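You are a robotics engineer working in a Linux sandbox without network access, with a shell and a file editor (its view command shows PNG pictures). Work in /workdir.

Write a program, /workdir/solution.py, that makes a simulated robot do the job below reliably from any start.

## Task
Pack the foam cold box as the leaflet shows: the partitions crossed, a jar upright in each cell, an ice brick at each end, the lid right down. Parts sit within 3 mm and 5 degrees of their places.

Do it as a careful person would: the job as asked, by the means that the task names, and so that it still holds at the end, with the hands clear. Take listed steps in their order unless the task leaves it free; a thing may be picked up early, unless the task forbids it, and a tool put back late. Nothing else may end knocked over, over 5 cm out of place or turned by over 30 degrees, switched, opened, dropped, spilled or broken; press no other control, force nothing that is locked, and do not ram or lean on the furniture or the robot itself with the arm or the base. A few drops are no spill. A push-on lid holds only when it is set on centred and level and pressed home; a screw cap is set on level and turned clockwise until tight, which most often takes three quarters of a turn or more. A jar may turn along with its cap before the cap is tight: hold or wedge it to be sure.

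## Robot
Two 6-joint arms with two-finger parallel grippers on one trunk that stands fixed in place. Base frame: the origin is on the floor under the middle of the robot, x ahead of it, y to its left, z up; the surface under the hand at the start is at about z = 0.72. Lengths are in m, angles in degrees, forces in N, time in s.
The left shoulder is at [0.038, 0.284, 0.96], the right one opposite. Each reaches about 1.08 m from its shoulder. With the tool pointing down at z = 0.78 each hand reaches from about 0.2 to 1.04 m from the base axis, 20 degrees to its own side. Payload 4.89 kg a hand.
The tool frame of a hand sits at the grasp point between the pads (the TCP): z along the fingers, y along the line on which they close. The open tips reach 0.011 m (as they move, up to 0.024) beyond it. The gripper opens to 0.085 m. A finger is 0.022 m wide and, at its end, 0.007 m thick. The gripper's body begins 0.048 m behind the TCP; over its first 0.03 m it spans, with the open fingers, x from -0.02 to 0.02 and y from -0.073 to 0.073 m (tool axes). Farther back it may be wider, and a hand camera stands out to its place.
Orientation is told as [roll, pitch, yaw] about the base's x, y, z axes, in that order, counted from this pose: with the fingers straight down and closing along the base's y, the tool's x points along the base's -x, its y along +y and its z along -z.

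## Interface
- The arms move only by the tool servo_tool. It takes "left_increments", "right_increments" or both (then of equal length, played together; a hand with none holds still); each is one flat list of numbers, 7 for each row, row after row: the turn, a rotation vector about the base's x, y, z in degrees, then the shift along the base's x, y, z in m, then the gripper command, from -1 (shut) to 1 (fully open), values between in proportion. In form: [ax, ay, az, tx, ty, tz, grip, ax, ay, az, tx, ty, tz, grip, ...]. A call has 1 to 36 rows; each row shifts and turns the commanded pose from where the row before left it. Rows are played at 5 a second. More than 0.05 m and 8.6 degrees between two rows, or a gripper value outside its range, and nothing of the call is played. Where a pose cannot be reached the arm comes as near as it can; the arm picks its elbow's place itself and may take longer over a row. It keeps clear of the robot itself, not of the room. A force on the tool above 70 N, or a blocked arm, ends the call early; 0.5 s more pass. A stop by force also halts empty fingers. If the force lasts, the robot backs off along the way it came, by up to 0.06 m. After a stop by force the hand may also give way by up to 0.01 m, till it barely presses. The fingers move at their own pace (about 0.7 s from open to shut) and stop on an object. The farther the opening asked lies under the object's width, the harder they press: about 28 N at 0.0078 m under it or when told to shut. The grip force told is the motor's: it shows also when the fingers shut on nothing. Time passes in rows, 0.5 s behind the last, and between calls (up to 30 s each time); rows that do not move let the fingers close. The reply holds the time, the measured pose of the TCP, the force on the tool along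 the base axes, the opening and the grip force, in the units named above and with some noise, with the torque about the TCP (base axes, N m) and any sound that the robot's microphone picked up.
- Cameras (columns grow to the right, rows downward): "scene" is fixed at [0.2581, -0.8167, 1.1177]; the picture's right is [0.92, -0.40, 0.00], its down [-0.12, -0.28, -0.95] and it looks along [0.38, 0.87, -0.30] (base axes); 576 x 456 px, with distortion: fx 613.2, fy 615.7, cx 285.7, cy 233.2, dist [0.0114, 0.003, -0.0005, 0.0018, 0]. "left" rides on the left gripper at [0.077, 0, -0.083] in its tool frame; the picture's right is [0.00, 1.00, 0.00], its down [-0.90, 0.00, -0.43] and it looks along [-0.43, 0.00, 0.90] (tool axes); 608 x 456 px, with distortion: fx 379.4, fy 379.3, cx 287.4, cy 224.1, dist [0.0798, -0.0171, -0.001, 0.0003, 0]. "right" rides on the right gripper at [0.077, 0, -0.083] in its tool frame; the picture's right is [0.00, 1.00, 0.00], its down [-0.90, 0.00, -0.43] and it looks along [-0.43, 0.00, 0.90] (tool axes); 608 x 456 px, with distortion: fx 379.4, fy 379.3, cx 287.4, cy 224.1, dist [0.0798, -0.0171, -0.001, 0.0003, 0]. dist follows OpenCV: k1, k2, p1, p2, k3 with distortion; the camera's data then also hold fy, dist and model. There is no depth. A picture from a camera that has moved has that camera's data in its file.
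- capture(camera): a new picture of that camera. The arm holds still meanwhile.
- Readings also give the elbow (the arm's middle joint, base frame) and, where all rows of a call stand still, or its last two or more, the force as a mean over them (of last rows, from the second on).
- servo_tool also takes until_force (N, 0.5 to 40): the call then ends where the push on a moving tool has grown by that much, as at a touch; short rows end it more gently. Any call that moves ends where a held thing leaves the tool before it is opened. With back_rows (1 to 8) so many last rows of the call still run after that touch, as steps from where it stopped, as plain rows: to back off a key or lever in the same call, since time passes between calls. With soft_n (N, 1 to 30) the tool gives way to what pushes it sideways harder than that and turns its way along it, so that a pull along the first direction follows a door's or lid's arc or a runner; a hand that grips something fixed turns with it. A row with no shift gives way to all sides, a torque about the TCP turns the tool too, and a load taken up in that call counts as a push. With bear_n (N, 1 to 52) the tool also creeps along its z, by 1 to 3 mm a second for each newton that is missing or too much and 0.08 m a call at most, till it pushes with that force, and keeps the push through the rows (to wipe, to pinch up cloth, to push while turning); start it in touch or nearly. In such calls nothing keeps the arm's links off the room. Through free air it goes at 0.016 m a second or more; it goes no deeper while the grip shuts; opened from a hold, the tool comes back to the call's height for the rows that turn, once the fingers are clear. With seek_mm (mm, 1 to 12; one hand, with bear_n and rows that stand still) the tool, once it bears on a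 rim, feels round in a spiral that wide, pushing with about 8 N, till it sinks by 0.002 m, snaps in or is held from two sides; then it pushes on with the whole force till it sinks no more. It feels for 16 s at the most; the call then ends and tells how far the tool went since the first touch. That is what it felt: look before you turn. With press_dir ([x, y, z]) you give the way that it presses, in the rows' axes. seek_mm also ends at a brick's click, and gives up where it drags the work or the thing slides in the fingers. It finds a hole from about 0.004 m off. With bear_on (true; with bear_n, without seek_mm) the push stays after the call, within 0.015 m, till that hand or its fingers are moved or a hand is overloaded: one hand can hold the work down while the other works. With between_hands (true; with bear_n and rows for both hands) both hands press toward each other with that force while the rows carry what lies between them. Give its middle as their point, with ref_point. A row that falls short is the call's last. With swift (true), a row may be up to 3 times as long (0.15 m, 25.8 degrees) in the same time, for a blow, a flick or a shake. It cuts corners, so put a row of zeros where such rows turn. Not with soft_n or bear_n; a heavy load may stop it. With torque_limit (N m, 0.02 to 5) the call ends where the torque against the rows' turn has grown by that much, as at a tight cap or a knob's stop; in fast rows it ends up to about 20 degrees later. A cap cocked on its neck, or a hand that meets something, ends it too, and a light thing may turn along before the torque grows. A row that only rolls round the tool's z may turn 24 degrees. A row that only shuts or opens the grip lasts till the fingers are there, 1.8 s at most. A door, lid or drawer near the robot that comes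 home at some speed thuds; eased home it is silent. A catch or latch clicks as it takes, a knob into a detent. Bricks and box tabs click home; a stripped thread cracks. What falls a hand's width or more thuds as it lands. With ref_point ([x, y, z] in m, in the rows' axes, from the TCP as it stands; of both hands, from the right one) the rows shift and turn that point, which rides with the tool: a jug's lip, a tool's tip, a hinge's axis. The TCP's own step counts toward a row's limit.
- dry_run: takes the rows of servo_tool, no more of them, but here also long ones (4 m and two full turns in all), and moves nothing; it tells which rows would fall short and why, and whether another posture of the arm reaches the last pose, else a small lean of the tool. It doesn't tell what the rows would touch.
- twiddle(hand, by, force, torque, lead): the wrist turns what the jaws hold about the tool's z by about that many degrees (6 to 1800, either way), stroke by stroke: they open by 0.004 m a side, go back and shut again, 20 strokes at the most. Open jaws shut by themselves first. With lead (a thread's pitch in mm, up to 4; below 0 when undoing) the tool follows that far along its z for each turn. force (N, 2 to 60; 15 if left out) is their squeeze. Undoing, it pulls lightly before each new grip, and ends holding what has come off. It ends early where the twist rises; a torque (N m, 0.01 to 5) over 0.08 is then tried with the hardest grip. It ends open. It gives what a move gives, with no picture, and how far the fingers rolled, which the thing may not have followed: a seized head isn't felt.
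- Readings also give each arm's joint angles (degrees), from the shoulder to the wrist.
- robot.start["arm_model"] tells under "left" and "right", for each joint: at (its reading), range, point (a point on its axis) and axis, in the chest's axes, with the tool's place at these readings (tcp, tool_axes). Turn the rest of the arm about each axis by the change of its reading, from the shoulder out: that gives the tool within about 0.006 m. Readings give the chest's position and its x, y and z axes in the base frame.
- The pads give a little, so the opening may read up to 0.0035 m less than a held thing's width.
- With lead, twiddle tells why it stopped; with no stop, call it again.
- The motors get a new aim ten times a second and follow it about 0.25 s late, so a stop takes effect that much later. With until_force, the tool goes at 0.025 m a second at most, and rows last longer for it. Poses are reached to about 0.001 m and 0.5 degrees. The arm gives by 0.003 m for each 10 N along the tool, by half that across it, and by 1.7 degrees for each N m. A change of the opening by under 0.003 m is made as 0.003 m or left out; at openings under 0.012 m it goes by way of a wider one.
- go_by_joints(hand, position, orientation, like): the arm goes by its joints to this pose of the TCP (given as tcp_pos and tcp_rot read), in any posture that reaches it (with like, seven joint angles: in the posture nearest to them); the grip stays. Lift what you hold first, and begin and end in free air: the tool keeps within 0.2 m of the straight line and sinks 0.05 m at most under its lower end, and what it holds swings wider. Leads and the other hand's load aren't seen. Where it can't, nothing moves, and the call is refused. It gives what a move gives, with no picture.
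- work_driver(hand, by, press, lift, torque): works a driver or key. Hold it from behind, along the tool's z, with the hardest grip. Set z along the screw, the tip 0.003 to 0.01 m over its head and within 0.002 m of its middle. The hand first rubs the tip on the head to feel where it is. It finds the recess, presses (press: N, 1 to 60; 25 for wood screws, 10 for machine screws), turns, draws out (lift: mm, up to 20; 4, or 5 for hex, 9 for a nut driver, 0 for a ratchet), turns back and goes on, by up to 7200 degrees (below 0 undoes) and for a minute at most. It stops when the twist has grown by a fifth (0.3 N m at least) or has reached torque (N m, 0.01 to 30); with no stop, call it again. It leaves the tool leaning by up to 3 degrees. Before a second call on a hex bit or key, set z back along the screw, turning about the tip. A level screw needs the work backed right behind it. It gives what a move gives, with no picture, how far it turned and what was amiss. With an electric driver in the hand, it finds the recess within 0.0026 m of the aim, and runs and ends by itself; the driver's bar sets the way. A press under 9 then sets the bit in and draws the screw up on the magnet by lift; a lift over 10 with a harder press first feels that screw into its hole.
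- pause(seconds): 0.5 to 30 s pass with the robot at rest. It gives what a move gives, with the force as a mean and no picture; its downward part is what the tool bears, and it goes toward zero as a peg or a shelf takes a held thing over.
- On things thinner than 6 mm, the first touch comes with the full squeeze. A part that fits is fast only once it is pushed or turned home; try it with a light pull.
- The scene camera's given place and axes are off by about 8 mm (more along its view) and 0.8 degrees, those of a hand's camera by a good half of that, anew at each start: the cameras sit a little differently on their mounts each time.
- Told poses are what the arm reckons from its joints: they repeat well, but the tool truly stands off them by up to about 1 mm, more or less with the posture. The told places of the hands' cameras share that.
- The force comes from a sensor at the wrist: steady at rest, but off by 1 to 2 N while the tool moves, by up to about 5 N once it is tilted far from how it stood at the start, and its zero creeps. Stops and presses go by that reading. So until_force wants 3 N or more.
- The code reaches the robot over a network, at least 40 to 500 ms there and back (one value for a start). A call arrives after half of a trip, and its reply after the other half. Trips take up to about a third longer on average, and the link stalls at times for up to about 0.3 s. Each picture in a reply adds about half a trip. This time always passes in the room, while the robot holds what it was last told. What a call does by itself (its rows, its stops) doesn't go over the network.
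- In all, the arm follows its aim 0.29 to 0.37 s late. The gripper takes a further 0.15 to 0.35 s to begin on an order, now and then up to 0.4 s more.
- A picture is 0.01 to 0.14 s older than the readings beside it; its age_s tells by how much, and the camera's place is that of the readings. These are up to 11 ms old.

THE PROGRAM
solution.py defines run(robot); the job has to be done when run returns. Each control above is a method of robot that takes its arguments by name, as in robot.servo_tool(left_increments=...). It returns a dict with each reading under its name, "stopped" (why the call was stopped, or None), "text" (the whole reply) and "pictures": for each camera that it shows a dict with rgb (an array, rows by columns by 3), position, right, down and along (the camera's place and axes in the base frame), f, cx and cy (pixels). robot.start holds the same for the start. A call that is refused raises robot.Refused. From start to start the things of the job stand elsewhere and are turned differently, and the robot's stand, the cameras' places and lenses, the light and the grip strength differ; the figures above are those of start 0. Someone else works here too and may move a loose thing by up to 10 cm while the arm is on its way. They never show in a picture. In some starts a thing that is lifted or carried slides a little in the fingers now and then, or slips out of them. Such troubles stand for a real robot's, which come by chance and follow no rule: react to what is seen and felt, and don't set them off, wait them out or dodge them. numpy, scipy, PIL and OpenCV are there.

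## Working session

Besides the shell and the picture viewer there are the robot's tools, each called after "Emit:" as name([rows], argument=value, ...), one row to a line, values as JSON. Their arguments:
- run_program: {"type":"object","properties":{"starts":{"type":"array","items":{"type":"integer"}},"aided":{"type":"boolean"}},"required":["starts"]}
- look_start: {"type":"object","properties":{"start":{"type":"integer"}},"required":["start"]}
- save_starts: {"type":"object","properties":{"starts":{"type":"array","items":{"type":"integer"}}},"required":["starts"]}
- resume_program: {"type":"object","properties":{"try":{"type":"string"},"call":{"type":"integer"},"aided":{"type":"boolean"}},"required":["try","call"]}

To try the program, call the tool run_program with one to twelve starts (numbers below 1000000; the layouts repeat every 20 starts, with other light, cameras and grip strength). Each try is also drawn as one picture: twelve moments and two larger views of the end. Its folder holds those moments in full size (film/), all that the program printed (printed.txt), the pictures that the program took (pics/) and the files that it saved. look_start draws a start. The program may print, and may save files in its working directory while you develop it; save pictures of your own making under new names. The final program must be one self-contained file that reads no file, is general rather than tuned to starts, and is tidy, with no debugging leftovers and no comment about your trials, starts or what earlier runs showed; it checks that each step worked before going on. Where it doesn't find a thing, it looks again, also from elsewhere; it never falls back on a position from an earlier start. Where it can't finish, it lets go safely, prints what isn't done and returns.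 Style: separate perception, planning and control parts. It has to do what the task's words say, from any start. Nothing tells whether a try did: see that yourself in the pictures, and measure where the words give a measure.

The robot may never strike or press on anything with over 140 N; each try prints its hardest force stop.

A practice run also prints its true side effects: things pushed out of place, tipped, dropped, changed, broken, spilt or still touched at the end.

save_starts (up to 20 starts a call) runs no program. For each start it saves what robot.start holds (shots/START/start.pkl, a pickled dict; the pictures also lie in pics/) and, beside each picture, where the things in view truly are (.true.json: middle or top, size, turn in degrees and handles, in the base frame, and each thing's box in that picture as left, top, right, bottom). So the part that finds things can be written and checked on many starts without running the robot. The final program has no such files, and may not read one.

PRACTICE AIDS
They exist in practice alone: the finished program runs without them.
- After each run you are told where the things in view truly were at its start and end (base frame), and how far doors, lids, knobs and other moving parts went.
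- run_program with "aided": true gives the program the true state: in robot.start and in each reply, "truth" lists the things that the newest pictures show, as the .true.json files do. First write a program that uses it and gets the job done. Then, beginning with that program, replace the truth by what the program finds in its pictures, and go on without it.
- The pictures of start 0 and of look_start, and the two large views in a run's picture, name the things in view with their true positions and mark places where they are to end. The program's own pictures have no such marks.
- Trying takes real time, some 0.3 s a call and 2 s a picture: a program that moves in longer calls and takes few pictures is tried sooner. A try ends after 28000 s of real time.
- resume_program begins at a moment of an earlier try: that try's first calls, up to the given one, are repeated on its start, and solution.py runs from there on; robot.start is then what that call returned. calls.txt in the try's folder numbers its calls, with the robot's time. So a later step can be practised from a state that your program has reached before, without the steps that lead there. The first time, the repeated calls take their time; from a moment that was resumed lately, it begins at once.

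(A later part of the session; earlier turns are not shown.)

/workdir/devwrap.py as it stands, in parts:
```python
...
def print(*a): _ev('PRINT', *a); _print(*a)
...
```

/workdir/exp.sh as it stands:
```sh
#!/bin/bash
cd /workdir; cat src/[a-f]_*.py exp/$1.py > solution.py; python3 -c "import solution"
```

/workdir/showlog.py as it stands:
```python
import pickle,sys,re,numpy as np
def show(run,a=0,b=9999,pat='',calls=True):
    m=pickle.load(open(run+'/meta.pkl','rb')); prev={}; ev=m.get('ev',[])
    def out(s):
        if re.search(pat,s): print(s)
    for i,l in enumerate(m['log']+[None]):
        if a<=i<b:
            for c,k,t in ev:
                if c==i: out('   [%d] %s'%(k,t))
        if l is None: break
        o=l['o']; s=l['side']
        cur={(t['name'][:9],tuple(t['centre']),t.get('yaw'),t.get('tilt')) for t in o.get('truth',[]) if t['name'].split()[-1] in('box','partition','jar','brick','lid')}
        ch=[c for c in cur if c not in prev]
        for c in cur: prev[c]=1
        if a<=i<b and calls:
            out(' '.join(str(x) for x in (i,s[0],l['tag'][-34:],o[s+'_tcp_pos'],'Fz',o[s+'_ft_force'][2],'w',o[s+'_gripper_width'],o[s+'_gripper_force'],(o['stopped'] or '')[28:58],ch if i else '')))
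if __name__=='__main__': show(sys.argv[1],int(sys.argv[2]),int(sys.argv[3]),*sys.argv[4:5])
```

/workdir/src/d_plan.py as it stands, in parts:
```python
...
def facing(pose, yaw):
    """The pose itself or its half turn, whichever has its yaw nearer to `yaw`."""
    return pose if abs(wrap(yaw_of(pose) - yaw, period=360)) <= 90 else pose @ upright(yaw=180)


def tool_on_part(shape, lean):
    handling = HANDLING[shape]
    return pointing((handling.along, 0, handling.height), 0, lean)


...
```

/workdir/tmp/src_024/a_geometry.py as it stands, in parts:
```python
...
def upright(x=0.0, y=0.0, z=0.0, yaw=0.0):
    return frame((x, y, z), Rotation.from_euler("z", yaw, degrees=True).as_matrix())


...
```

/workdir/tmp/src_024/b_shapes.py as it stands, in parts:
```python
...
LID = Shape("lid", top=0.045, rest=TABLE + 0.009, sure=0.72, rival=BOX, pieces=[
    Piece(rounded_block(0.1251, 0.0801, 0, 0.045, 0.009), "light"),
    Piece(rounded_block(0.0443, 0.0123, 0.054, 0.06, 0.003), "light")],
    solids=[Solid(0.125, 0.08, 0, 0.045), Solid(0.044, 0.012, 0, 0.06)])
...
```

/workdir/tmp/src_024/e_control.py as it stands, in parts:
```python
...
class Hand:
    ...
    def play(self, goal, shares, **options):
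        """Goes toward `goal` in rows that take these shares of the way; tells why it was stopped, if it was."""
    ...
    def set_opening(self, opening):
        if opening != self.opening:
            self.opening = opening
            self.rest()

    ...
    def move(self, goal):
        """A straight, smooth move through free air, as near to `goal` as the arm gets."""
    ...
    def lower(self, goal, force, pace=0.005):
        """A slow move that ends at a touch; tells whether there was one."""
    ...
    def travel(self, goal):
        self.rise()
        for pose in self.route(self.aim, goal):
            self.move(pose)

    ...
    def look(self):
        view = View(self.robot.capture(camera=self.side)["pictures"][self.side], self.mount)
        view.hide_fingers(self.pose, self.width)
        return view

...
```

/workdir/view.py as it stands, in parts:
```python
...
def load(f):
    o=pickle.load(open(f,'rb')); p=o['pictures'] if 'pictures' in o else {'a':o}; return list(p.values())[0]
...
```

```bash
cd /workdir && cat > t36.py <<'EOF'
import pickle,glob,sys,numpy as np
for r in sorted(sum((glob.glob('runs/%s*'%a) for a in sys.argv[1:]),[])):
    try: m=pickle.load(open(r+'/meta.pkl','rb'))
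    except Exception: continue
    L=m['log']
    def T(i,name):
        for j in range(i,-1,-1):
            for t in L[j]['o'].get('truth') or []:
                if t['name']==name: return t
    for i,l in enumerate(L):
        if l['tag'].startswith('close_box/set_opening') and L[i-1]['tag'].startswith('close_box/move'):
            box=T(i-1,'foam cold box'); 
            if not box: continue
            y=np.radians(box['yaw']); R=np.array([[np.cos(y),np.sin(y),0],[-np.sin(y),np.cos(y),0],[0,0,1]])
            f=lambda t:'%s y%d t%d'%(' '.join('%d'%x for x in (R@(np.array(t['centre'])-box['centre'])*1000).round(0)-(0,0,57)),(t['yaw']-box['yaw']+90)%180-90,t['tilt'])
            print(r[5:],i,'n',L[i-1]['n']); j=i-1; line=''
            while j<len(L) and L[j]['tag'].startswith('close_box') and ('press' not in L[j]['tag'] or 'press' not in L[j-1]['tag']):
                o=L[j]['o']; s=L[j]['side']
                line+=' [%.0f]%.1f/%.1f z%.0f%s (%s)'%(L[j]['w']*1000,o[s+'_gripper_width']*1000,o[s+'_gripper_force'],(o[s+'_tcp_pos'][2]-.851)*1000,'!' if 'left the' in (o['stopped'] or '') else '#' if o['stopped'] else '',f(T(j,'foam lid'))); j+=1
            print('  ',line,[t[6:] for c,k,t in m['ev'] if t.startswith('press') and i<c<i+30])
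EOF
python3 t36.py 025; python3 t32.py '025_*' | cut -c1-170
```

```text
025_start45 262 n 391
    [0]14.7/25.8 z43 (-1 1 42 y0 t0) [20]19.9/0.0 z44 (0 -1 3 y0 t2) [20]19.9/0.0 z18# (0 -1 2 y0 t1) [25]25.2/0.0 z18 (0 -1 2 y0 t1) [25]25.2/0.1 z12# (-1 -1 -1 y0 t0) [40]39.9/0.0 z12 (-1 -1 0 y0 t0) [40]39.9/0.1 z49 (-1 -1 0 y0 t0) ['25 0.843']
025_start56 361 n 526
    [0]14.8/41.5 z42 (0 -1 42 y0 t0) [20]19.6/0.1 z42 (0 -5 4 y0 t3) [20]19.6/0.2 z18# (-1 -6 3 y0 t3) [25]24.8/0.0 z18 (0 -8 3 y0 t3) [25]24.8/0.3 z13# (0 -8 1 y0 t3) [40]40.0/0.5 z13 (0 -11 2 y0 t3) [40]40.0/0.1 z48 (0 -11 4 y0 t3) ['25 0.8466', '40 0.8462']
025_start56 483 n 694
    [0]14.8/41.9 z42 (0 -1 41 y-1 t0) [20]19.6/0.0 z42 (1 -5 4 y0 t3) [20]19.6/0.4 z17# (0 -2 3 y0 t2) [25]24.8/0.1 z18 (0 -2 3 y0 t2) [25]24.8/0.0 z16# (0 -2 2 y0 t2) [40]39.6/0.1 z16 (0 -1 2 y0 t1) [40]39.6/0.1 z50 (0 -1 2 y0 t1) ['25 0.8427']
025_start57 286 n 427
    [0]14.8/35.6 z43 (0 1 42 y-1 t0) [20]20.1/0.1 z43 (-1 1 3 y0 t2) [20]20.1/0.1 z18# (-1 1 3 y0 t2) [25]24.7/0.0 z18 (-1 1 3 y0 t2) [25]24.7/0.1 z16# (-1 1 2 y0 t2) [40]39.9/0.1 z16 (-1 1 2 y0 t2) [40]39.9/0.1 z49 (-1 1 2 y0 t2) ['25 0.8426']
025_start58 387 n 574
    [0]15.9/22.6 z43 (1 0 42 y1 t0) [20]20.0/0.0 z43 (1 -5 4 y0 t3) [20]20.0/0.1 z15# (1 -5 2 y0 t3) [25]24.8/0.0 z15 (1 -6 2 y0 t3) [25]25.6/1.0 z16# (1 -6 2 y0 t3) [40]40.0/0.1 z16 (0 -14 3 y-1 t3) [40]40.0/0.1 z47 (0 -14 4 y-1 t3) ['25 0.8475', '40 0.8477']
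025_start58 517 n 750
    [0]15.9/22.1 z43 (1 1 42 y0 t0) [20]20.0/0.1 z43 (0 -4 4 y0 t3) [20]20.0/0.1 z16# (1 -5 2 y0 t3) [25]25.2/0.0 z16 (0 -6 3 y0 t3) [25]25.2/0.3 z14# (0 -7 1 y0 t3) [40]40.4/0.9 z15 (0 -13 3 y-1 t3) [40]40.4/0.0 z48 (0 -13 4 y-1 t3) ['25 0.8473', '40 0.8474']
025_start58 650 n 929
    [0]15.9/22.5 z43 (-1 1 42 y1 t0) [20]20.0/0.1 z43 (-1 -4 4 y1 t3) [20]20.0/0.1 z18# (0 -2 3 y0 t2) [25]25.2/0.1 z18 (0 -2 3 y0 t2) [25]25.2/0.1 z18# (0 -2 3 y0 t2) [40]40.0/0.0 z18 (0 -2 3 y0 t2) [40]40.0/0.1 z49 (0 -2 3 y0 t2) ['25 0.8434']
025_start59 339 n 500
    [0]14.9/31.7 z43 (0 0 42 y0 t0) [20]19.5/0.1 z43 (0 1 3 y0 t2) [20]20.1/0.5 z18# (0 1 3 y0 t2) [25]24.8/0.1 z18 (0 1 3 y0 t2) [25]24.8/0.1 z16# (0 1 2 y0 t2) [40]39.7/0.0 z17 (0 1 2 y0 t1) [40]39.7/0.1 z49 (0 1 2 y0 t1) ['25 0.843']
025_start60 305 n 449
    [0]15.1/38.8 z42 (0 0 37 y0 t0) [20]19.9/0.1 z43 (1 5 4 y0 t3) [20]19.9/0.5 z17# (1 6 3 y0 t3) [25]25.2/0.1 z17 (1 8 3 y0 t3) [25]25.2/0.1 z13# (1 9 1 y0 t3) [40]40.0/0.7 z13 (1 11 2 y0 t3) [40]40.0/0.0 z49 (1 11 4 y0 t3) ['25 0.8467', '40 0.8475']
025_start60 422 n 609
    [0]15.1/38.4 z43 (0 0 42 y0 t0) [20]19.9/0.0 z43 (-1 -8 4 y0 t3) [20]19.9/0.1 z19# (-1 -8 4 y0 t3) [25]25.2/0.0 z19 (-1 -8 4 y0 t3) [25]25.2/0.9 z15# (-1 -9 2 y0 t3) [40]40.0/0.3 z14 (0 -15 3 y0 t3) [40]40.0/0.0 z47 (0 -15 4 y0 t3) ['25 0.8467', '40 0.8466']
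025_start60 534 n 764
    [0]15.1/39.0 z43 (-1 0 42 y0 t0) [20]19.9/0.1 z43 (1 -4 4 y0 t3) [20]19.9/0.2 z18# (1 -5 4 y0 t3) [25]24.8/0.1 z19 (1 -5 4 y0 t3) [25]25.2/0.2 z14# (1 -5 2 y0 t3) [40]40.0/0.1 z14 (0 -12 2 y1 t3) [40]40.0/0.0 z49 (0 -12 4 y1 t3) ['25 0.847', '40 0.8471']
025_start60 647 n 920
    [0]15.1/38.6 z43 (0 0 42 y0 t0) [20]19.9/0.0 z43 (0 -4 4 y0 t3) [20]19.9/0.0 z17# (1 -2 2 y0 t2) [25]24.8/0.0 z17 (1 -2 2 y0 t2) [25]24.8/0.1 z15# (1 -1 1 y0 t1) [40]40.0/0.0 z16 (1 -1 1 y0 t1) [40]40.0/0.1 z50 (1 -1 1 y0 t1) ['25 0.8425']
025_start61 317 n 473
    [0]14.9/35.6 z43 (0 0 43 y-1 t0) [20]20.1/0.1 z43 (0 5 4 y0 t3) [20]20.1/0.6 z15# (1 5 2 y0 t3) [25]25.1/0.2 z15 (1 8 2 y0 t3) [25]25.1/0.1 z14# (1 8 2 y0 t3) [40]40.0/0.1 z13 (0 15 2 y-1 t3) [40]40.0/0.2 z49 (0 15 4 y-1 t3) ['25 0.8462', '40 0.8409']
025_start62 289 n 434
    [0]14.3/34.1 z42 (-1 1 41 y-1 t0) [20]19.6/0.0 z42 (-1 -4 4 y0 t3) [20]19.6/0.0 z18# (0 -2 3 y0 t2) [25]25.5/0.0 z18 (0 -2 3 y0 t2) [25]25.5/0.0 z17# (0 -2 2 y0 t2) [40]40.5/0.0 z17 (0 -1 2 y0 t1) [40]40.5/0.0 z49 (0 -1 2 y0 t1) ['25 0.8425']
025_start63 301 n 450
    [0]14.4/43.4 z42 (0 0 42 y0 t0) [20]20.1/0.0 z43 (0 5 4 y0 t3) [20]20.1/0.1 z15# (0 5 2 y0 t3) [25]25.1/0.0 z14 (0 7 2 y0 t3) [25]25.1/0.1 z12# (0 8 1 y0 t3) [40]40.3/0.6 z13 (0 10 2 y0 t3) [40]39.9/0.0 z49 (0 10 4 y0 t3) ['25 0.8467', '40 0.8464']
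025_start63 416 n 609
    [0]14.4/44.3 z41 (0 1 42 y0 t0) [20]20.1/0.0 z41 (0 4 4 y0 t3) [20]20.1/0.1 z17# (0 2 2 y0 t2) [25]25.1/0.1 z17 (0 2 2 y0 t2) [25]25.1/0.2 z14# (0 1 1 y0 t1) [40]39.9/0.0 z14 (0 1 1 y0 t1) [40]39.9/0.0 z49 (0 1 1 y0 t1) ['25 0.8424']
025_start64 271 n 418
    [0]15.9/23.8 z42 (0 1 41 y0 t0) [20]20.1/0.1 z42 (0 6 4 y-1 t3) [20]20.1/0.0 z15# (0 7 2 y-1 t3) [25]25.2/0.0 z15 (0 9 3 y-1 t3) [25]25.2/0.0 z13# (0 9 2 y-1 t3) [40]40.5/0.0 z13 (0 10 3 y-1 t3) [40]39.9/0.1 z49 (0 10 4 y-1 t3) ['25 0.8464', '40 0.8464']
025_start64 386 n 574
    [0]15.9/23.5 z43 (1 1 42 y0 t0) [20]20.1/0.1 z43 (1 5 4 y0 t3) [20]20.1/0.2 z14# (1 6 2 y0 t3) [25]25.2/0.4 z14 (1 7 2 y0 t3) [25]25.2/0.0 z13# (1 8 2 y0 t3) [40]40.5/0.8 z13 (1 13 2 y1 t3) [40]40.5/0.1 z48 (1 13 4 y1 t3) ['25 0.846', '40 0.8463']
025_start64 513 n 749
    [0]15.9/24.2 z44 (1 1 43 y1 t0) [20]20.1/0.1 z44 (1 -1 3 y0 t2) [20]20.1/0.5 z17# (1 -1 3 y0 t2) [25]25.2/0.1 z17 (1 -1 3 y0 t2) [25]25.2/0.0 z16# (1 -1 2 y0 t2) [40]39.9/0.1 z16 (1 -1 2 y0 t2) [40]39.9/0.0 z49 (1 -1 2 y0 t2) ['25 0.8422']
runs/025_start45
  197 close [0.801, 0.374, 0.759] t0: [0]18.1/25.6 [0]15.1/25.8 [0]15.1/25.8 *[0]0.0/20.2 [0]0.0/20.2 LOST
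  210 clear [0.751, 0.259, 0.79] t15: [0]18.1/25.2 [0]15.1/25.7 [0]15.1/25.8 [0]15.1/25.5
  226 close [0.8, 0.374, 0.759] t0: [0]18.5/25.3 [0]15.1/25.8 [0]15.1/26.2 *[0]0.0/19.6 [0]0.0/20.1 LOST
  240 clear [0.682, 0.093, 0.797] t40: [0]19.9/25.7 [0]15.1/26.2 [0]15.1/25.6 [0]15.1/25.8
  256 close [0.801, 0.375, 0.759] t0: [0]17.6/25.7 [0]15.1/25.8 [0]14.7/25.8 [0]14.7/26.0 [0]14.7/25.8 [20]19.9/0.0 [20]19.9/0.0 [25]25.2/0.0 [25]25.2/0.1 [40]39.9/0.0 [4
runs/025_start46
runs/025_start56
  173 close [0.742, 0.315, 0.759] t0: [0]15.2/41.7 [0]15.2/42.1 [0]14.8/41.8 [0]14.8/41.8 *[0]0.0/34.1 [0]0.0/33.9 LOST
  192 clear [0.705, 0.143, 0.797] t18: [0]20.8/42.3 [0]15.2/41.8 [0]15.2/41.9 [0]14.8/41.3
  225 close [0.741, 0.316, 0.759] t0: [0]15.6/41.7 [0]14.8/41.9 [0]14.8/41.5 *[0]0.0/34.2 [0]0.0/33.5 LOST
  246 clear [0.748, 0.065, 0.812] t25: [0]17.2/41.3 [0]15.2/42.2 [0]15.2/41.8 [0]14.8/41.7
  355 close [0.741, 0.315, 0.759] t0: [0]15.2/41.1 [0]14.8/41.4 [0]14.8/42.3 [0]14.8/41.8 [0]14.8/41.5 [20]19.6/0.1 [20]19.6/0.2 [25]24.8/0.0 [25]24.8/0.3 [40]40.0/0.5 [4
  400 clear [0.696, -0.048, 0.818] t5: [0]22.8/41.3 [0]16.0/41.4 [0]15.2/41.3 [0]14.8/42.2
  477 close [0.739, 0.314, 0.759] t0: [0]15.6/41.0 [0]14.8/41.6 [0]14.8/42.4 [0]14.8/41.5 [0]14.8/41.9 [20]19.6/0.0 [20]19.6/0.4 [25]24.8/0.1 [25]24.8/0.0 [40]39.6/0.1 [4
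runs/025_start57
  220 close [0.797, 0.313, 0.759] t0: [0]16.3/35.6 [0]15.2/35.6 [0]15.2/35.6 [0]15.2/36.1 *[0]0.0/28.3 [0]0.0/29.0 LOST
  251 close [0.702, 0.259, 0.767] t4: [0]17.9/35.8 [0]15.2/35.5 [0]14.8/36.3 *[0]0.0/28.7 [0]0.0/29.2 LOST
  264 clear [0.704, 0.216, 0.767] t4: [0]16.0/36.0 [0]15.2/35.7 [0]15.2/36.2 [0]15.2/36.2
  280 close [0.797, 0.313, 0.759] t0: [0]16.0/35.6 [0]15.2/35.9 [0]15.2/36.2 [0]15.2/35.9 [0]14.8/35.6 [20]20.1/0.1 [20]20.1/0.1 [25]24.7/0.0 [25]24.7/0.1 [40]39.9/0.1 [4
runs/025_start58
  194 close [0.794, 0.387, 0.759] t0: [0]18.8/21.9 [0]15.9/22.7 [0]15.9/22.4 *[0]0.0/18.1 [0]0.0/17.6 LOST
  210 clear [0.746, 0.053, 0.817] t4: [0]22.8/22.5 [0]18.4/22.3 [0]15.9/23.2 [0]15.9/22.4
  303 close [0.794, 0.387, 0.759] t0: [0]18.8/21.7 [0]15.9/23.1 [0]15.9/23.1 *[0]0.0/17.9 [0]0.0/18.1 LOST
  316 clear [0.709, 0.155, 0.808] t29: [0]19.6/22.8 [0]15.9/23.0 [0]15.9/23.1 [0]15.9/22.5
  381 close [0.792, 0.388, 0.759] t0: [0]18.8/22.8 [0]15.9/22.9 [0]15.9/22.5 [0]15.9/22.9 [0]15.9/22.6 [20]20.0/0.0 [20]20.0/0.1 [25]24.8/0.0 [25]25.6/1.0 [40]40.0/0.1 [4
  416 clear [0.718, 0.062, 0.817] t5: [0]22.8/22.6 [0]18.4/22.7 [0]15.9/22.8 [0]15.9/22.9
  511 close [0.794, 0.386, 0.759] t0: [0]18.8/22.1 [0]15.9/22.9 [0]15.9/22.9 [0]15.9/23.1 [0]15.9/22.1 [20]20.0/0.1 [20]20.0/0.1 [25]25.2/0.0 [25]25.2/0.3 [40]40.4/0.9 [4
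  545 clear [0.715, 0.063, 0.818] t5: [0]22.8/22.6 [0]18.4/22.4 [0]15.9/22.4 [0]15.9/23.0
  642 close [0.793, 0.387, 0.759] t0: [0]18.8/21.9 [0]15.9/22.8 [0]15.9/22.8 [0]15.9/22.9 [0]15.9/23.3 [0]15.9/22.5 [20]20.0/0.1 [20]20.0/0.1 [25]25.2/0.1 [25]25.2/0.1 [4
runs/025_start59
  199 close [0.756, 0.283, 0.759] t0: [0]16.7/31.5 [0]14.9/32.1 [0]14.9/32.4 *[0]0.0/26.0 [0]0.0/25.6 LOST
  221 clear [0.672, -0.016, 0.83] t9: [0]16.4/31.2 [0]14.9/31.7 [0]14.9/31.8 [0]14.9/31.1
  299 close [0.757, 0.282, 0.759] t0: [0]16.4/31.6 [0]14.9/32.0 [0]14.9/31.7 *[0]0.0/25.9 [0]0.0/25.8 LOST
  317 clear [0.691, 0.149, 0.8] t20: [0]16.4/31.2 [0]15.2/31.5 [0]14.9/31.7 [0]14.9/32.2
  333 close [0.755, 0.282, 0.759] t0: [0]16.4/31.1 [0]14.9/32.6 [0]14.9/32.1 [0]14.9/31.9 [0]14.9/31.7 [20]19.5/0.1 [20]20.1/0.5 [25]24.8/0.1 [25]24.8/0.1 [40]39.7/0.0 [4
runs/025_start60
  165 close [0.705, 0.29, 0.759] t0: [0]15.6/38.7 [0]15.1/38.9 [0]15.1/39.1 *[0]0.0/31.2 [0]0.0/30.6 LOST
  182 clear [0.674, -0.024, 0.826] t7: [0]26.0/38.7 [0]26.0/39.0 [0]26.0/39.3 [0]26.0/38.9
  258 close [0.705, 0.291, 0.759] t0: [0]16.1/38.2 [0]15.1/38.5 [0]15.1/38.4 *[0]0.0/31.3 [0]0.0/30.9 LOST
  270 clear [0.643, 0.107, 0.805] t22: [0]20.8/38.7 [0]15.1/38.7 [0]15.1/38.7 [0]15.1/38.8
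  299 close [0.707, 0.289, 0.759] t0: [0]15.6/38.4 [0]15.1/38.9 [0]15.1/39.1 [0]15.1/38.6 [0]15.1/38.8 [20]19.9/0.1 [20]19.9/0.5 [25]25.2/0.1 [25]25.2/0.1 [40]40.0/0.7 [4
  337 clear [0.672, -0.048, 0.818] t5: [0]22.8/38.3 [0]16.1/38.8 [0]15.1/39.2 [0]15.1/39.0
  415 close [0.708, 0.289, 0.759] t0: [0]15.6/38.5 [0]15.1/39.1 [0]15.1/39.0 [0]15.1/39.0 [0]15.1/38.8 [0]15.1/38.4 [20]19.9/0.0 [20]19.9/0.1 [25]25.2/0.0 [25]25.2/0.9 [4
  455 clear [0.646, -0.05, 0.818] t5: [0]22.8/38.3 [0]16.1/38.4 [0]15.1/39.0 [0]15.1/38.3
  528 close [0.705, 0.289, 0.759] t0: [0]15.6/38.3 [0]15.1/38.5 [0]15.1/38.8 [0]15.1/38.6 [0]15.1/39.0 [20]19.9/0.1 [20]19.9/0.2 [25]24.8/0.1 [25]25.2/0.2 [40]40.0/0.1 [4
  568 clear [0.645, -0.05, 0.818] t5: [0]22.3/40.4 [0]16.1/38.7 [0]15.1/38.7 [0]15.1/39.1
  641 close [0.705, 0.289, 0.759] t0: [0]15.6/38.7 [0]15.1/38.9 [0]15.1/39.1 [0]15.1/38.7 [0]15.1/38.6 [20]19.9/0.0 [20]19.9/0.0 [25]24.8/0.0 [25]24.8/0.1 [40]40.0/0.0 [4
runs/025_start61
  219 close [0.763, 0.295, 0.759] t0: [0]16.1/35.5 [0]15.5/35.5 [0]14.9/35.5 *[0]0.0/29.1 [0]0.0/28.5 LOST
  232 clear [0.714, 0.116, 0.808] t24: [0]20.8/35.3 [0]15.2/36.1 [0]15.2/35.5 [0]14.9/36.0
  266 close [0.764, 0.296, 0.759] t0: [0]16.4/35.1 [0]0.0/28.9! [0]0.0/28.8 LOST
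  282 close [0.764, 0.296, 0.759] t0: [0]16.1/35.4 [0]15.2/35.6 [0]14.9/35.9 *[0]0.0/28.7 [0]0.0/29.4 LOST
  295 clear [0.717, 0.165, 0.795] t17: [0]20.8/35.5 [0]15.2/35.6 [0]15.2/35.8 [0]15.2/35.9
  311 close [0.763, 0.295, 0.759] t0: [0]16.4/35.3 [0]14.9/35.2 [0]14.9/35.2 [0]14.9/35.8 [0]14.9/35.6 [20]20.1/0.1 [20]20.1/0.6 [25]25.1/0.2 [25]25.1/0.1 [40]40.0/0.1 [4
runs/025_start62
  183 close [0.807, 0.251, 0.759] t0: [0]15.6/34.0 [0]14.7/34.4 [0]14.7/34.4 *[0]0.0/27.9 [0]0.0/28.2 LOST
  200 clear [0.741, -0.022, 0.82] t8: [0]25.5/35.1 [0]17.6/34.3 [0]14.7/34.8 [0]14.7/34.7
  217 close [0.806, 0.25, 0.759] t0: [0]15.2/34.4 [0]14.3/35.0 [0]14.3/34.9 *[0]0.0/28.3 [0]0.0/28.2 LOST
  236 clear [0.74, -0.066, 0.823] t6: [0]25.5/34.5 [0]18.0/34.1 [0]14.7/35.0 [0]14.7/34.8
  283 close [0.821, 0.276, 0.759] t0: [0]15.6/34.0 [0]14.3/35.2 [0]14.3/35.1 [0]14.3/34.7 [0]14.3/34.1 [20]19.6/0.0 [20]19.6/0.0 [25]25.5/0.0 [25]25.5/0.0 [40]40.5/0.0 [4
runs/025_start63
  195 close [0.841, 0.386, 0.759] t0: [0]14.8/43.3 [0]14.4/43.6 *[0]0.0/33.5 [0]0.0/33.8 LOST
  211 close [0.795, 0.385, 0.767] t4: [0]14.8/43.7 [0]14.4/43.9 [0]14.4/43.8 *[0]0.0/35.5 [0]0.0/35.2 LOST
  234 clear [0.747, 0.119, 0.823] t7: [0]25.8/43.6 [0]25.8/43.6 [0]25.8/44.0 [0]25.8/44.1
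  294 close [0.844, 0.387, 0.759] t0: [0]14.4/42.9 [0]14.4/43.7 [0]14.4/43.9 [0]14.4/44.0 [0]14.4/43.4 [20]20.1/0.0 [20]20.1/0.1 [25]25.1/0.0 [25]25.1/0.1 [40]40.3/0.6 [4
  336 clear [0.763, 0.058, 0.818] t5: [0]22.8/43.4 [0]14.8/43.8 [0]14.4/44.1 [0]14.4/43.8 [0]14.4/43.9
  410 close [0.842, 0.387, 0.759] t0: [0]14.8/43.5 [0]14.4/44.2 [0]14.4/43.9 [0]14.4/43.2 [0]14.4/44.3 [20]20.1/0.0 [20]20.1/0.1 [25]25.1/0.1 [25]25.1/0.2 [40]39.9/0.0 [4
runs/025_start64
  208 close [0.821, 0.423, 0.759] t0: [0]18.9/23.5 [0]15.9/23.5 [0]15.9/23.8 *[0]0.0/18.8 [0]0.0/18.6 LOST
  220 clear [0.761, 0.324, 0.788] t18: [0]19.5/22.9 [0]16.5/24.2 [0]15.9/23.6 [0]15.9/24.1 [0]15.9/23.4
  237 close [0.819, 0.424, 0.759] t0: [0]18.9/23.1 [0]15.9/23.6 [0]15.9/24.0 *[0]0.0/18.9 [0]0.0/18.7 LOST
  249 clear [0.751, 0.314, 0.789] t14: [0]19.2/23.4 [0]15.9/23.3 [0]15.9/23.6 [0]15.9/24.0
  265 close [0.819, 0.424, 0.759] t0: [0]18.9/23.5 [0]15.9/23.9 [0]15.9/24.2 [0]15.9/23.6 [0]15.9/23.8 [20]20.1/0.1 [20]20.1/0.0 [25]25.2/0.0 [25]25.2/0.0 [40]40.5/0.0 [4
  302 clear [0.771, 0.061, 0.817] t4: [0]22.8/24.1 [0]18.3/23.5 [0]16.5/23.6 [0]16.5/23.5 [0]15.9/23.7
  380 close [0.821, 0.423, 0.759] t0: [0]18.9/23.7 [0]15.9/24.0 [0]15.9/24.1 [0]15.9/24.0 [0]15.9/23.5 [20]20.1/0.1 [20]20.1/0.2 [25]25.2/0.4 [25]25.2/0.0 [40]40.5/0.8 [4
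  417 clear [0.775, 0.06, 0.817] t4: [0]22.8/23.9 [0]18.3/23.2 [0]15.9/24.1 [0]15.9/23.5
  507 close [0.821, 0.424, 0.759] t0: [0]18.9/23.4 [0]15.9/24.1 [0]15.9/23.2 [0]15.9/23.9 [0]15.9/24.2 [20]20.1/0.1 [20]20.1/0.5 [25]25.2/0.1 [25]25.2/0.0 [40]39.9/0.1 [4
runs/025_start87
```

```bash
cd /workdir && sed -i "s/if l\['tag'\].startswith('close_box\/set_opening') and/if l['tag'].startswith(('close_box\/set_opening','close_box\/lower')) and/" t36.py && python3 t36.py 024 | cut -c1-330; cat exp/e7.py; python3 showlog.py runs/025_start61 316 345 '.' | grep -v -E 'dry|packed|consensus' | cut -c1-200
```

```text
024_start17 314 n 471
    [20]21.2/2.4 z42 (1 -1 42 y0 t0) [20]20.8/2.8 z9 (1 -1 9 y0 t1) [25]25.2/1.1 z9 (1 -1 7 y0 t0) [25]26.0/2.0 z-1# (1 0 1 y0 t0) [40]39.6/0.0 z-0 (1 0 1 y0 t0) [40]40.0/0.0 z50 (1 0 1 y0 t0) ['25 0.8428']
024_start42 296 n 437
    [20]20.7/4.4 z42 (1 0 42 y0 t0) [20]20.7/3.4 z9 (1 0 8 y0 t0) [25]25.2/1.2 z9 (1 0 8 y0 t0) [25]26.1/3.2 z-2# (1 0 2 y0 t0) [40]39.6/0.1 z-1 (1 0 2 y0 t0) [40]39.6/0.1 z49 (1 0 2 y0 t0) ['25 0.8425']
024_start48 266 n 401
    [20]20.8/3.8 z43 (0 -1 41 y0 t1) [20]20.8/4.4 z10 (0 0 8 y0 t0) [25]25.2/1.1 z9 (0 0 8 y0 t0) [25]26.0/4.5 z-3# (0 0 0 y0 t0) [40]40.0/0.0 z-3 (0 0 0 y0 t0) [40]40.0/0.1 z50 (0 0 0 y0 t0) ['25 0.843']
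024_start53 432 n 637
    [20]21.2/4.4 z42 (0 0 42 y0 t0) [20]21.2/4.3 z9 (0 0 9 y0 t0) [25]25.2/0.8 z9 (0 1 7 y0 t0) [25]26.0/3.2 z-2# (0 1 2 y0 t0) [40]39.7/0.1 z-0 (0 1 2 y0 t0) [40]39.7/0.0 z50 (0 1 2 y0 t0) ['25 0.8426']
024_start55 429 n 630
    [20]20.7/4.6 z43 (0 0 42 y0 t0) [20]21.1/4.7 z10 (0 0 10 y0 t1) [25]25.2/0.9 z10 (0 0 7 y0 t0) [25]25.8/3.8 z-3# (0 0 0 y0 t0) [40]39.4/0.0 z-2 (0 0 0 y0 t0) [40]39.4/0.0 z51 (0 0 0 y0 t0) ['25 0.8426']
024_start57 292 n 437
    [20]21.3/3.5 z43 (1 1 42 y0 t0) [20]21.3/4.1 z11 (1 1 10 y0 t0) [25]25.1/0.5 z11 (1 1 7 y0 t1) [25]25.8/3.6 z-3# (1 1 0 y0 t0) [40]39.5/0.1 z-2 (1 1 0 y0 t0) [40]39.5/0.1 z50 (1 1 0 y0 t0) ['25 0.8427']
024_start70 560 n 833
    [20]20.8/3.9 z41 (0 0 42 y0 t0) [20]20.8/3.9 z9 (0 -1 9 y0 t0) [25]25.2/0.5 z9 (0 -1 8 y0 t0) [25]26.0/3.8 z-4# (0 0 -1 y0 t0) [40]39.6/0.1 z-3 (0 0 0 y0 t0) [40]40.0/0.0 z50 (0 0 0 y0 t0) ['25 0.8425']
def run(robot):
    L=Hand(robot,'left'); L.opening=0.02; last={}
    real=robot.servo_tool
    class W:
        Refused=robot.Refused
        def servo_tool(s,**k):
            o=real(**k); last['o']=o; return o
        def capture(s,**k): return robot.capture(**k)
    L.robot=W(); known={}
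    def lid():
        for t in last['o']['truth']: known[t['name']]=t
        t=known['foam lid']; b=known['foam cold box']['centre']; o=last['o']
        return '%s t%d box %s w%.1f/%.1f F%s z%.4f %s'%(((np.array(t['centre'])-b)*1000).round()-(0,0,57),t['tilt'],b,L.width*1000,L.grip_force,o.get('left_mean force',o['left_ft_force']),L.pose[2,3],o.get('heard',''))
    top=L.aim.copy(); L.rest(); L.look(); known['foam cold box']=dict(centre=[0.7222,-0.0455,0.755]); print('start',lid())
    base=at_height(top,0.8599)
    L.lower(base,4); L.set_opening(0.025); print('  open',lid())
    for force in (0,12,25,40):
        print('force',force)
        L.lower(upright(z=-0.022)@base,8,pace=0.0025); print('  push',lid())
        L.set_opening(0.04); print('  wide',lid())
        if force:
            L.move(at_height(base,0.88)); L.set_opening(0)
            L.lower(at_height(base,0.84),force,pace=0.0025); print('  press',lid())
            L.rest(3); print('  rest',lid())
            L.move(at_height(base,0.885)); L.set_opening(0.04); print('  free',lid())
        L.move(at_height(base,0.851)); L.set_opening(0.023); L.rest(3); print('  grip',lid())
        for k in range(3):
            L.play(upright(z=0.003)@L.aim,np.array([1,0,0,0])); print('  pull',lid())
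        L.set_opening(0.026)
    print('\n'*3000)
   [133] refine box_unmoved box v0.34 s0.70 w0.55 err [0.1, 0.3, -0.0, -0.7]
316 l close_box/move/play [0.7018, -0.0307, 0.894] Fz 0.1 w 0.0149 35.6  [('foam lid', (0.702, -0.031, 0.855), -93.0, 0)]
317 l close_box/set_opening/rest/play [0.7018, -0.0307, 0.894] Fz 0.8 w 0.0201 0.1  [('foam lid', (0.707, -0.031, 0.816), -92.0, 3)]
318 l close_box/lower/play [0.7021, -0.0306, 0.8657] Fz 3.8 w 0.0201 0.6 ): the force on the tool chang [('foam lid', (0.707, -0.032, 0.814), -92.0, 3)]
319 l close_box/set_opening/rest/play [0.7021, -0.0306, 0.8656] Fz 2.4 w 0.0251 0.2  [('foam lid', (0.71, -0.032, 0.814), -92.0, 3)]
320 l close_box/lower/play [0.7023, -0.0307, 0.8649] Fz 2.2 w 0.0251 0.1 : the force on the tool change []
321 l close_box/set_opening/rest/play [0.7022, -0.0307, 0.8644] Fz 1.3 w 0.04 0.1  [('foam lid', (0.717, -0.032, 0.814), -93.0, 3)]
322 l lose_box/push_home/press/move/play [0.7018, -0.0308, 0.8997] Fz 0.4 w 0.04 0.2  [('foam lid', (0.717, -0.032, 0.816), -93.0, 3)]
323 l h_home/press/set_opening/rest/play [0.7018, -0.0308, 0.8996] Fz 0.5 w 0.0 28.3  []
324 l ose_box/push_home/press/lower/play [0.7024, -0.031, 0.8498] Fz 8.3 w 0.0 28.2 ): the force on the tool chang [('foam lid', (0.719, -0.032, 0.809), -92.0, 5), ('crab roe ', (0.732, -0.067, 0.77),
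325 l lose_box/push_home/press/move/play [0.7014, -0.0305, 0.887] Fz 0.0 w 0.0 27.8  [('foam lid', (0.718, -0.032, 0.815), -93.0, 3)]
326 l lose_box/push_home/press/move/play [0.7026, -0.0302, 0.8899] Fz 0.5 w 0.0 28.0  [('foam lid', (0.718, -0.032, 0.816), -93.0, 3)]
327 l lose_box/push_home/press/rest/play [0.7026, -0.0302, 0.8898] Fz 0.5 w 0.0 28.0  []
328 l ose_box/push_home/press/lower/play [0.7027, -0.0301, 0.8692] Fz 0.6 w 0.0 27.6 : the force on the tool change []
   [133] press 25 0.8462
329 l lose_box/push_home/press/move/play [0.7024, -0.0302, 0.9008] Fz 0.4 w 0.0 27.7  [('foam lid', (0.719, -0.032, 0.816), -93.0, 3)]
330 l ose_box/push_home/press/lower/play [0.7038, -0.0312, 0.8462] Fz 29.9 w 0.0 27.7  [('crab roe ', (0.734, 0.001, 0.77), -98.0, 0), ('blue ice ', (0.709, 0.06, 0.769), -93.0, 0), ('crab roe ', (0.6
331 l lose_box/push_home/press/move/play [0.7025, -0.0302, 0.8911] Fz 0.3 w 0.0 27.9  [('foam lid', (0.719, -0.032, 0.815), -93.0, 3)]
332 l lose_box/push_home/press/rest/play [0.7025, -0.0301, 0.8911] Fz 0.4 w 0.0 28.1  []
333 l ose_box/push_home/press/lower/play [0.7026, -0.0303, 0.8639] Fz 1.3 w 0.0 27.6 : the force on the tool change [('short par', (0.702, -0.031, 0.759), 178.0, 0), ('foam lid', (0.72, -0.032, 0.815)
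   [133] press 40 0.8409
334 l make_safe/park/rise/move/play [0.7026, -0.0302, 0.8804] Fz 0.2 w 0.0 28.0  [('foam lid', (0.72, -0.032, 0.816), -93.0, 3)]
335 l make_safe/park/move/play [0.4502, 0.4205, 1.0506] Fz 0.5 w 0.0 27.8  []
336 r make_safe/park/move/play [0.45, -0.4196, 1.0498] Fz 0.2 w 0.0849 0.0  []
```

```bash
cd /workdir && cat > exp/e8.py <<'EOF'
def run(robot):
    L=Hand(robot,'left'); last={'o':robot.start}; known={}
    real=robot.servo_tool
    class W:
        Refused=robot.Refused
        def servo_tool(s,**k):
            o=real(**k); last['o']=o; lid(); return o
        def capture(s,**k):
            o=robot.capture(**k); last['o']=o; lid(); return o
    L.robot=W()
    def lid():
        for t in last['o']['truth']: known[t['name']]=t
        return known['foam lid']
    def grip_pose():
        t=lid(); c=t['centre']; return facing(upright(c[0],c[1],c[2]-.03,t['yaw']),15)@tool_on_part(LID,0)
    L.opening=0.04; out=[]; tally={}
    for _ in range(2): L.travel(upright(z=.12)@grip_pose()); L.look()
    for w in (17,18,19,20)*6:
        base=grip_pose(); L.move(upright(z=.03)@base); L.lower(base,6)
        L.opening=w/1000; line='%d:'%w; bad=False
        for dz,dx in ((0,0),(.02,0),(.02,-.03),(.02,0),(.02,-.03),(.02,0)):
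            st=L.play(upright(dx,0,dz)@base,np.r_[np.ones(3)/3,0] if dz else np.zeros(3)); line+=' %.1f/%.1f%s'%(L.width*1000,L.grip_force,'!' if st else '')
            if st or L.grip_force<1: bad=True; break
        out.append(line); tally[w]=tally.get(w,0)+bad
        if not bad: L.lower(base,4)
        L.set_opening(0.04); L.move(upright(z=.05)@L.aim); L.look()
    print('\n'.join(out)); print('\n'*3000); print(tally)
EOF
./exp.sh e8
```

```text
(no output)
```

Emit:
run_program(starts=[87,46,61,56], aided=true)

```text
start 87: the program ran to its end; ended at 418 s after 257 calls; force stops 0; side effects: none; picture: runs/026_start87/film.png
truly, at the start (base frame, m): foam cold box middle [0.72, 0.003, 0.755], turned -81.0 degrees; short partition middle [0.622, 0.342, 0.754], turned -92.0 degrees; long partition middle [0.674, 0.34, 0.754], turned -92.0 degrees; crab roe jar middle [0.732, -0.215, 0.76], turned -90.0 degrees; crab roe jar middle [0.731, -0.299, 0.76], turned -90.0 degrees; crab roe jar middle [0.65, -0.215, 0.76], turned -90.0 degrees; crab roe jar middle [0.649, -0.299, 0.76], turned -90.0 degrees; blue ice brick middle [0.842, -0.218, 0.759], turned -90.0 degrees; blue ice brick middle [0.841, -0.298, 0.759], turned -90.0 degrees; foam lid middle [0.8, 0.336, 0.759], turned -92.0 degrees; jar tray middle [0.756, -0.257, 0.727], turned -90.0 degrees; new waybill label middle [0.695, -0.565, 0.795], turned -90.0 degrees; red tape gun middle [0.754, -0.436, 0.749], turned 2.0 degrees; label feeder middle [0.721, -0.565, 0.757], turned -90.0 degrees; partition rack middle [0.742, 0.338, 0.732], turned -92.0 degrees
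truly, at the end (base frame, m): foam cold box middle [0.72, 0.003, 0.755], turned -81.0 degrees; short partition middle [0.622, 0.342, 0.754], turned -92.0 degrees; long partition middle [0.674, 0.34, 0.754], turned -92.0 degrees; crab roe jar middle [0.732, -0.215, 0.76], turned -90.0 degrees; crab roe jar middle [0.731, -0.299, 0.76], turned -90.0 degrees; crab roe jar middle [0.65, -0.215, 0.76], turned -90.0 degrees; crab roe jar middle [0.649, -0.299, 0.76], turned -90.0 degrees; blue ice brick middle [0.842, -0.218, 0.759], turned -90.0 degrees; blue ice brick middle [0.841, -0.298, 0.759], turned -90.0 degrees; foam lid middle [0.798, 0.334, 0.759], turned -92.0 degrees; partition rack middle [0.742, 0.338, 0.732], turned -92.0 degrees; jar tray middle [0.756, -0.257, 0.727], turned -90.0 degrees; new waybill label middle [0.695, -0.565, 0.795], turned -90.0 degrees; red tape gun middle [0.754, -0.436, 0.749], turned 2.0 degrees; label feeder middle [0.721, -0.565, 0.757], turned -90.0 degrees





































































































































































































































































































































































































































































































































































































































































































































































































































































































































































































































































































































































































































































































































































































































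

































































































































































































































































































































































































































































































































































































































































































































































































































































































































































































































































































































{17: 0, 18: 0, 19: 4, 20: 3}

start 46: the program ran to its end; ended at 530 s after 292 calls; force stops 0; side effects: none; picture: runs/026_start46/film.png
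truly, at the start (base frame, m): foam cold box middle [0.7, 0.101, 0.755], turned -90.0 degrees; short partition middle [0.552, 0.43, 0.754], turned -88.0 degrees; long partition middle [0.604, 0.431, 0.754], turned -88.0 degrees; crab roe jar middle [0.696, -0.115, 0.76], turned -89.0 degrees; crab roe jar middle [0.698, -0.199, 0.76], turned -89.0 degrees; crab roe jar middle [0.614, -0.117, 0.76], turned -89.0 degrees; crab roe jar middle [0.616, -0.201, 0.76], turned -89.0 degrees; blue ice brick middle [0.806, -0.114, 0.759], turned -89.0 degrees; blue ice brick middle [0.808, -0.194, 0.759], turned -89.0 degrees; foam lid middle [0.73, 0.435, 0.759], turned -88.0 degrees; jar tray middle [0.722, -0.156, 0.727], turned -89.0 degrees; red tape gun middle [0.703, -0.336, 0.749], turned 2.0 degrees; new waybill label middle [0.645, -0.465, 0.795], turned -90.0 degrees; partition rack middle [0.672, 0.434, 0.732], turned -88.0 degrees; label feeder middle [0.671, -0.465, 0.757], turned -90.0 degrees
truly, at the end (base frame, m): foam cold box middle [0.7, 0.101, 0.755], turned -90.0 degrees; short partition middle [0.552, 0.43, 0.754], turned -88.0 degrees; long partition middle [0.604, 0.431, 0.754], turned -88.0 degrees; crab roe jar middle [0.696, -0.115, 0.76], turned -89.0 degrees; crab roe jar middle [0.698, -0.199, 0.76], turned -89.0 degrees; crab roe jar middle [0.614, -0.117, 0.76], turned -89.0 degrees; crab roe jar middle [0.616, -0.201, 0.76], turned -89.0 degrees; blue ice brick middle [0.806, -0.114, 0.759], turned -89.0 degrees; blue ice brick middle [0.808, -0.194, 0.759], turned -89.0 degrees; foam lid middle [0.742, 0.436, 0.759], turned -88.0 degrees; partition rack middle [0.672, 0.434, 0.732], turned -88.0 degrees; jar tray middle [0.722,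 -0.156, 0.727], turned -89.0 degrees; red tape gun middle [0.703, -0.336, 0.749], turned 2.0 degrees; new waybill label middle [0.645, -0.465, 0.795], turned -90.0 degrees; label feeder middle [0.671, -0.465, 0.757], turned -90.0 degrees

















































































































































































































































































































































































































































































































































































































































































































































































































































































































































































































































































































































































































































































































































































































































































































































































































































































































































































































































































































































































































































































































































































































































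





















































































































































































































































































































{17: 0, 18: 0, 19: 0, 20: 0}

start 61: the program ran to its end; ended at 419 s after 278 calls; force stops 0; side effects: none; picture: runs/026_start61/film.png
truly, at the start (base frame, m): foam cold box middle [0.7, -0.04, 0.755], turned -90.0 degrees; short partition middle [0.586, 0.291, 0.754], turned -89.0 degrees; long partition middle [0.638, 0.292, 0.754], turned -89.0 degrees; crab roe jar middle [0.659, -0.249, 0.76], turned -96.0 degrees; crab roe jar middle [0.65, -0.332, 0.76], turned -96.0 degrees; crab roe jar middle [0.578, -0.24, 0.76], turned -96.0 degrees; crab roe jar middle [0.569, -0.323, 0.76], turned -96.0 degrees; blue ice brick middle [0.769, -0.263, 0.759], turned -96.0 degrees; blue ice brick middle [0.76, -0.342, 0.759], turned -96.0 degrees; foam lid middle [0.764, 0.295, 0.759], turned -89.0 degrees; partition rack middle [0.706, 0.294, 0.732], turned -89.0 degrees; jar tray middle [0.68, -0.293, 0.727], turned -96.0 degrees; red tape gun middle [0.703, -0.486, 0.749], turned 2.0 degrees; new waybill label middle [0.645, -0.615, 0.795], turned -90.0 degrees; label feeder middle [0.671, -0.615, 0.757], turned -90.0 degrees
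truly, at the end (base frame, m): foam cold box middle [0.7, -0.04, 0.755], turned -90.0 degrees; short partition middle [0.586, 0.291, 0.754], turned -89.0 degrees; long partition middle [0.638, 0.292, 0.754], turned -89.0 degrees; crab roe jar middle [0.659, -0.249, 0.76], turned -96.0 degrees; crab roe jar middle [0.65, -0.332, 0.76], turned -96.0 degrees; crab roe jar middle [0.578, -0.24, 0.76], turned -96.0 degrees; crab roe jar middle [0.569, -0.323, 0.76], turned -96.0 degrees; blue ice brick middle [0.769, -0.263, 0.759], turned -96.0 degrees; blue ice brick middle [0.76, -0.342, 0.759], turned -96.0 degrees; foam lid middle [0.734, 0.295, 0.759], turned -89.0 degrees; partition rack middle [0.706, 0.294, 0.732], turned -89.0 degrees; jar tray middle [0.68, -0.293, 0.727], turned -96.0 degrees; red tape gun middle [0.703, -0.486, 0.749], turned 2.0 degrees; new waybill label middle [0.645, -0.615, 0.795], turned -90.0 degrees; label feeder middle [0.671, -0.615, 0.757], turned -90.0 degrees; cold box leaflet middle [1.028, -0.046, 0.853], turned -95.0 degrees


































































































































































































































































































































































































































































































































































































































































































































































































































































































































































































































































































































































































































































































































































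




































































































































































































































































































































































































































































































































































































































































































































































































































































































































































































































































































































































































{17: 0, 18: 0, 19: 1, 20: 2}

start 56: the program ran to its end; ended at 401 s after 266 calls; force stops 0; side effects: none; picture: runs/026_start56/film.png
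truly, at the start (base frame, m): foam cold box middle [0.718, -0.042, 0.755], turned -90.0 degrees; short partition middle [0.567, 0.307, 0.754], turned -98.0 degrees; long partition middle [0.619, 0.3, 0.754], turned -98.0 degrees; crab roe jar middle [0.665, -0.26, 0.76], turned -93.0 degrees; crab roe jar middle [0.66, -0.344, 0.76], turned -93.0 degrees; crab roe jar middle [0.583, -0.256, 0.76], turned -93.0 degrees; crab roe jar middle [0.578, -0.34, 0.76], turned -93.0 degrees; blue ice brick middle [0.774, -0.268, 0.759], turned -93.0 degrees; blue ice brick middle [0.77, -0.348, 0.759], turned -93.0 degrees; foam lid middle [0.741, 0.315, 0.759], turned -89.0 degrees; new waybill label middle [0.645, -0.615, 0.795], turned -90.0 degrees; red tape gun middle [0.704, -0.486, 0.749], turned 2.0 degrees; label feeder middle [0.671, -0.615, 0.757], turned -90.0 degrees; jar tray middle [0.687, -0.304, 0.727], turned -93.0 degrees; partition rack middle [0.686, 0.29, 0.732], turned -98.0 degrees
truly, at the end (base frame, m): foam cold box middle [0.718, -0.042, 0.755], turned -90.0 degrees; short partition middle [0.567, 0.307, 0.754], turned -98.0 degrees; long partition middle [0.619, 0.3, 0.754], turned -98.0 degrees; crab roe jar middle [0.665, -0.26, 0.76], turned -93.0 degrees; crab roe jar middle [0.66, -0.344, 0.76], turned -93.0 degrees; crab roe jar middle [0.583, -0.256, 0.76], turned -93.0 degrees; crab roe jar middle [0.578, -0.34, 0.76], turned -93.0 degrees; blue ice brick middle [0.774, -0.268, 0.759], turned -93.0 degrees; blue ice brick middle [0.77, -0.348, 0.759], turned -93.0 degrees; foam lid middle [0.74, 0.316, 0.759], turned -89.0 degrees; partition rack middle [0.686, 0.29, 0.732], turned -98.0 degrees; new waybill label middle [0.645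, -0.615, 0.795], turned -90.0 degrees; red tape gun middle [0.704, -0.486, 0.749], turned 2.0 degrees; label feeder middle [0.671, -0.615, 0.757], turned -90.0 degrees; jar tray middle [0.687, -0.304, 0.727], turned -93.0 degrees

























































































































































































































































































































































































































































































































































































































































































































































































































































































































































































































































































































































































































































































































































































































































































































































































































































































































































































































































































































































































































































































































































































































































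













































































































































































































































































































{17: 0, 18: 0, 19: 3, 20: 2}
```

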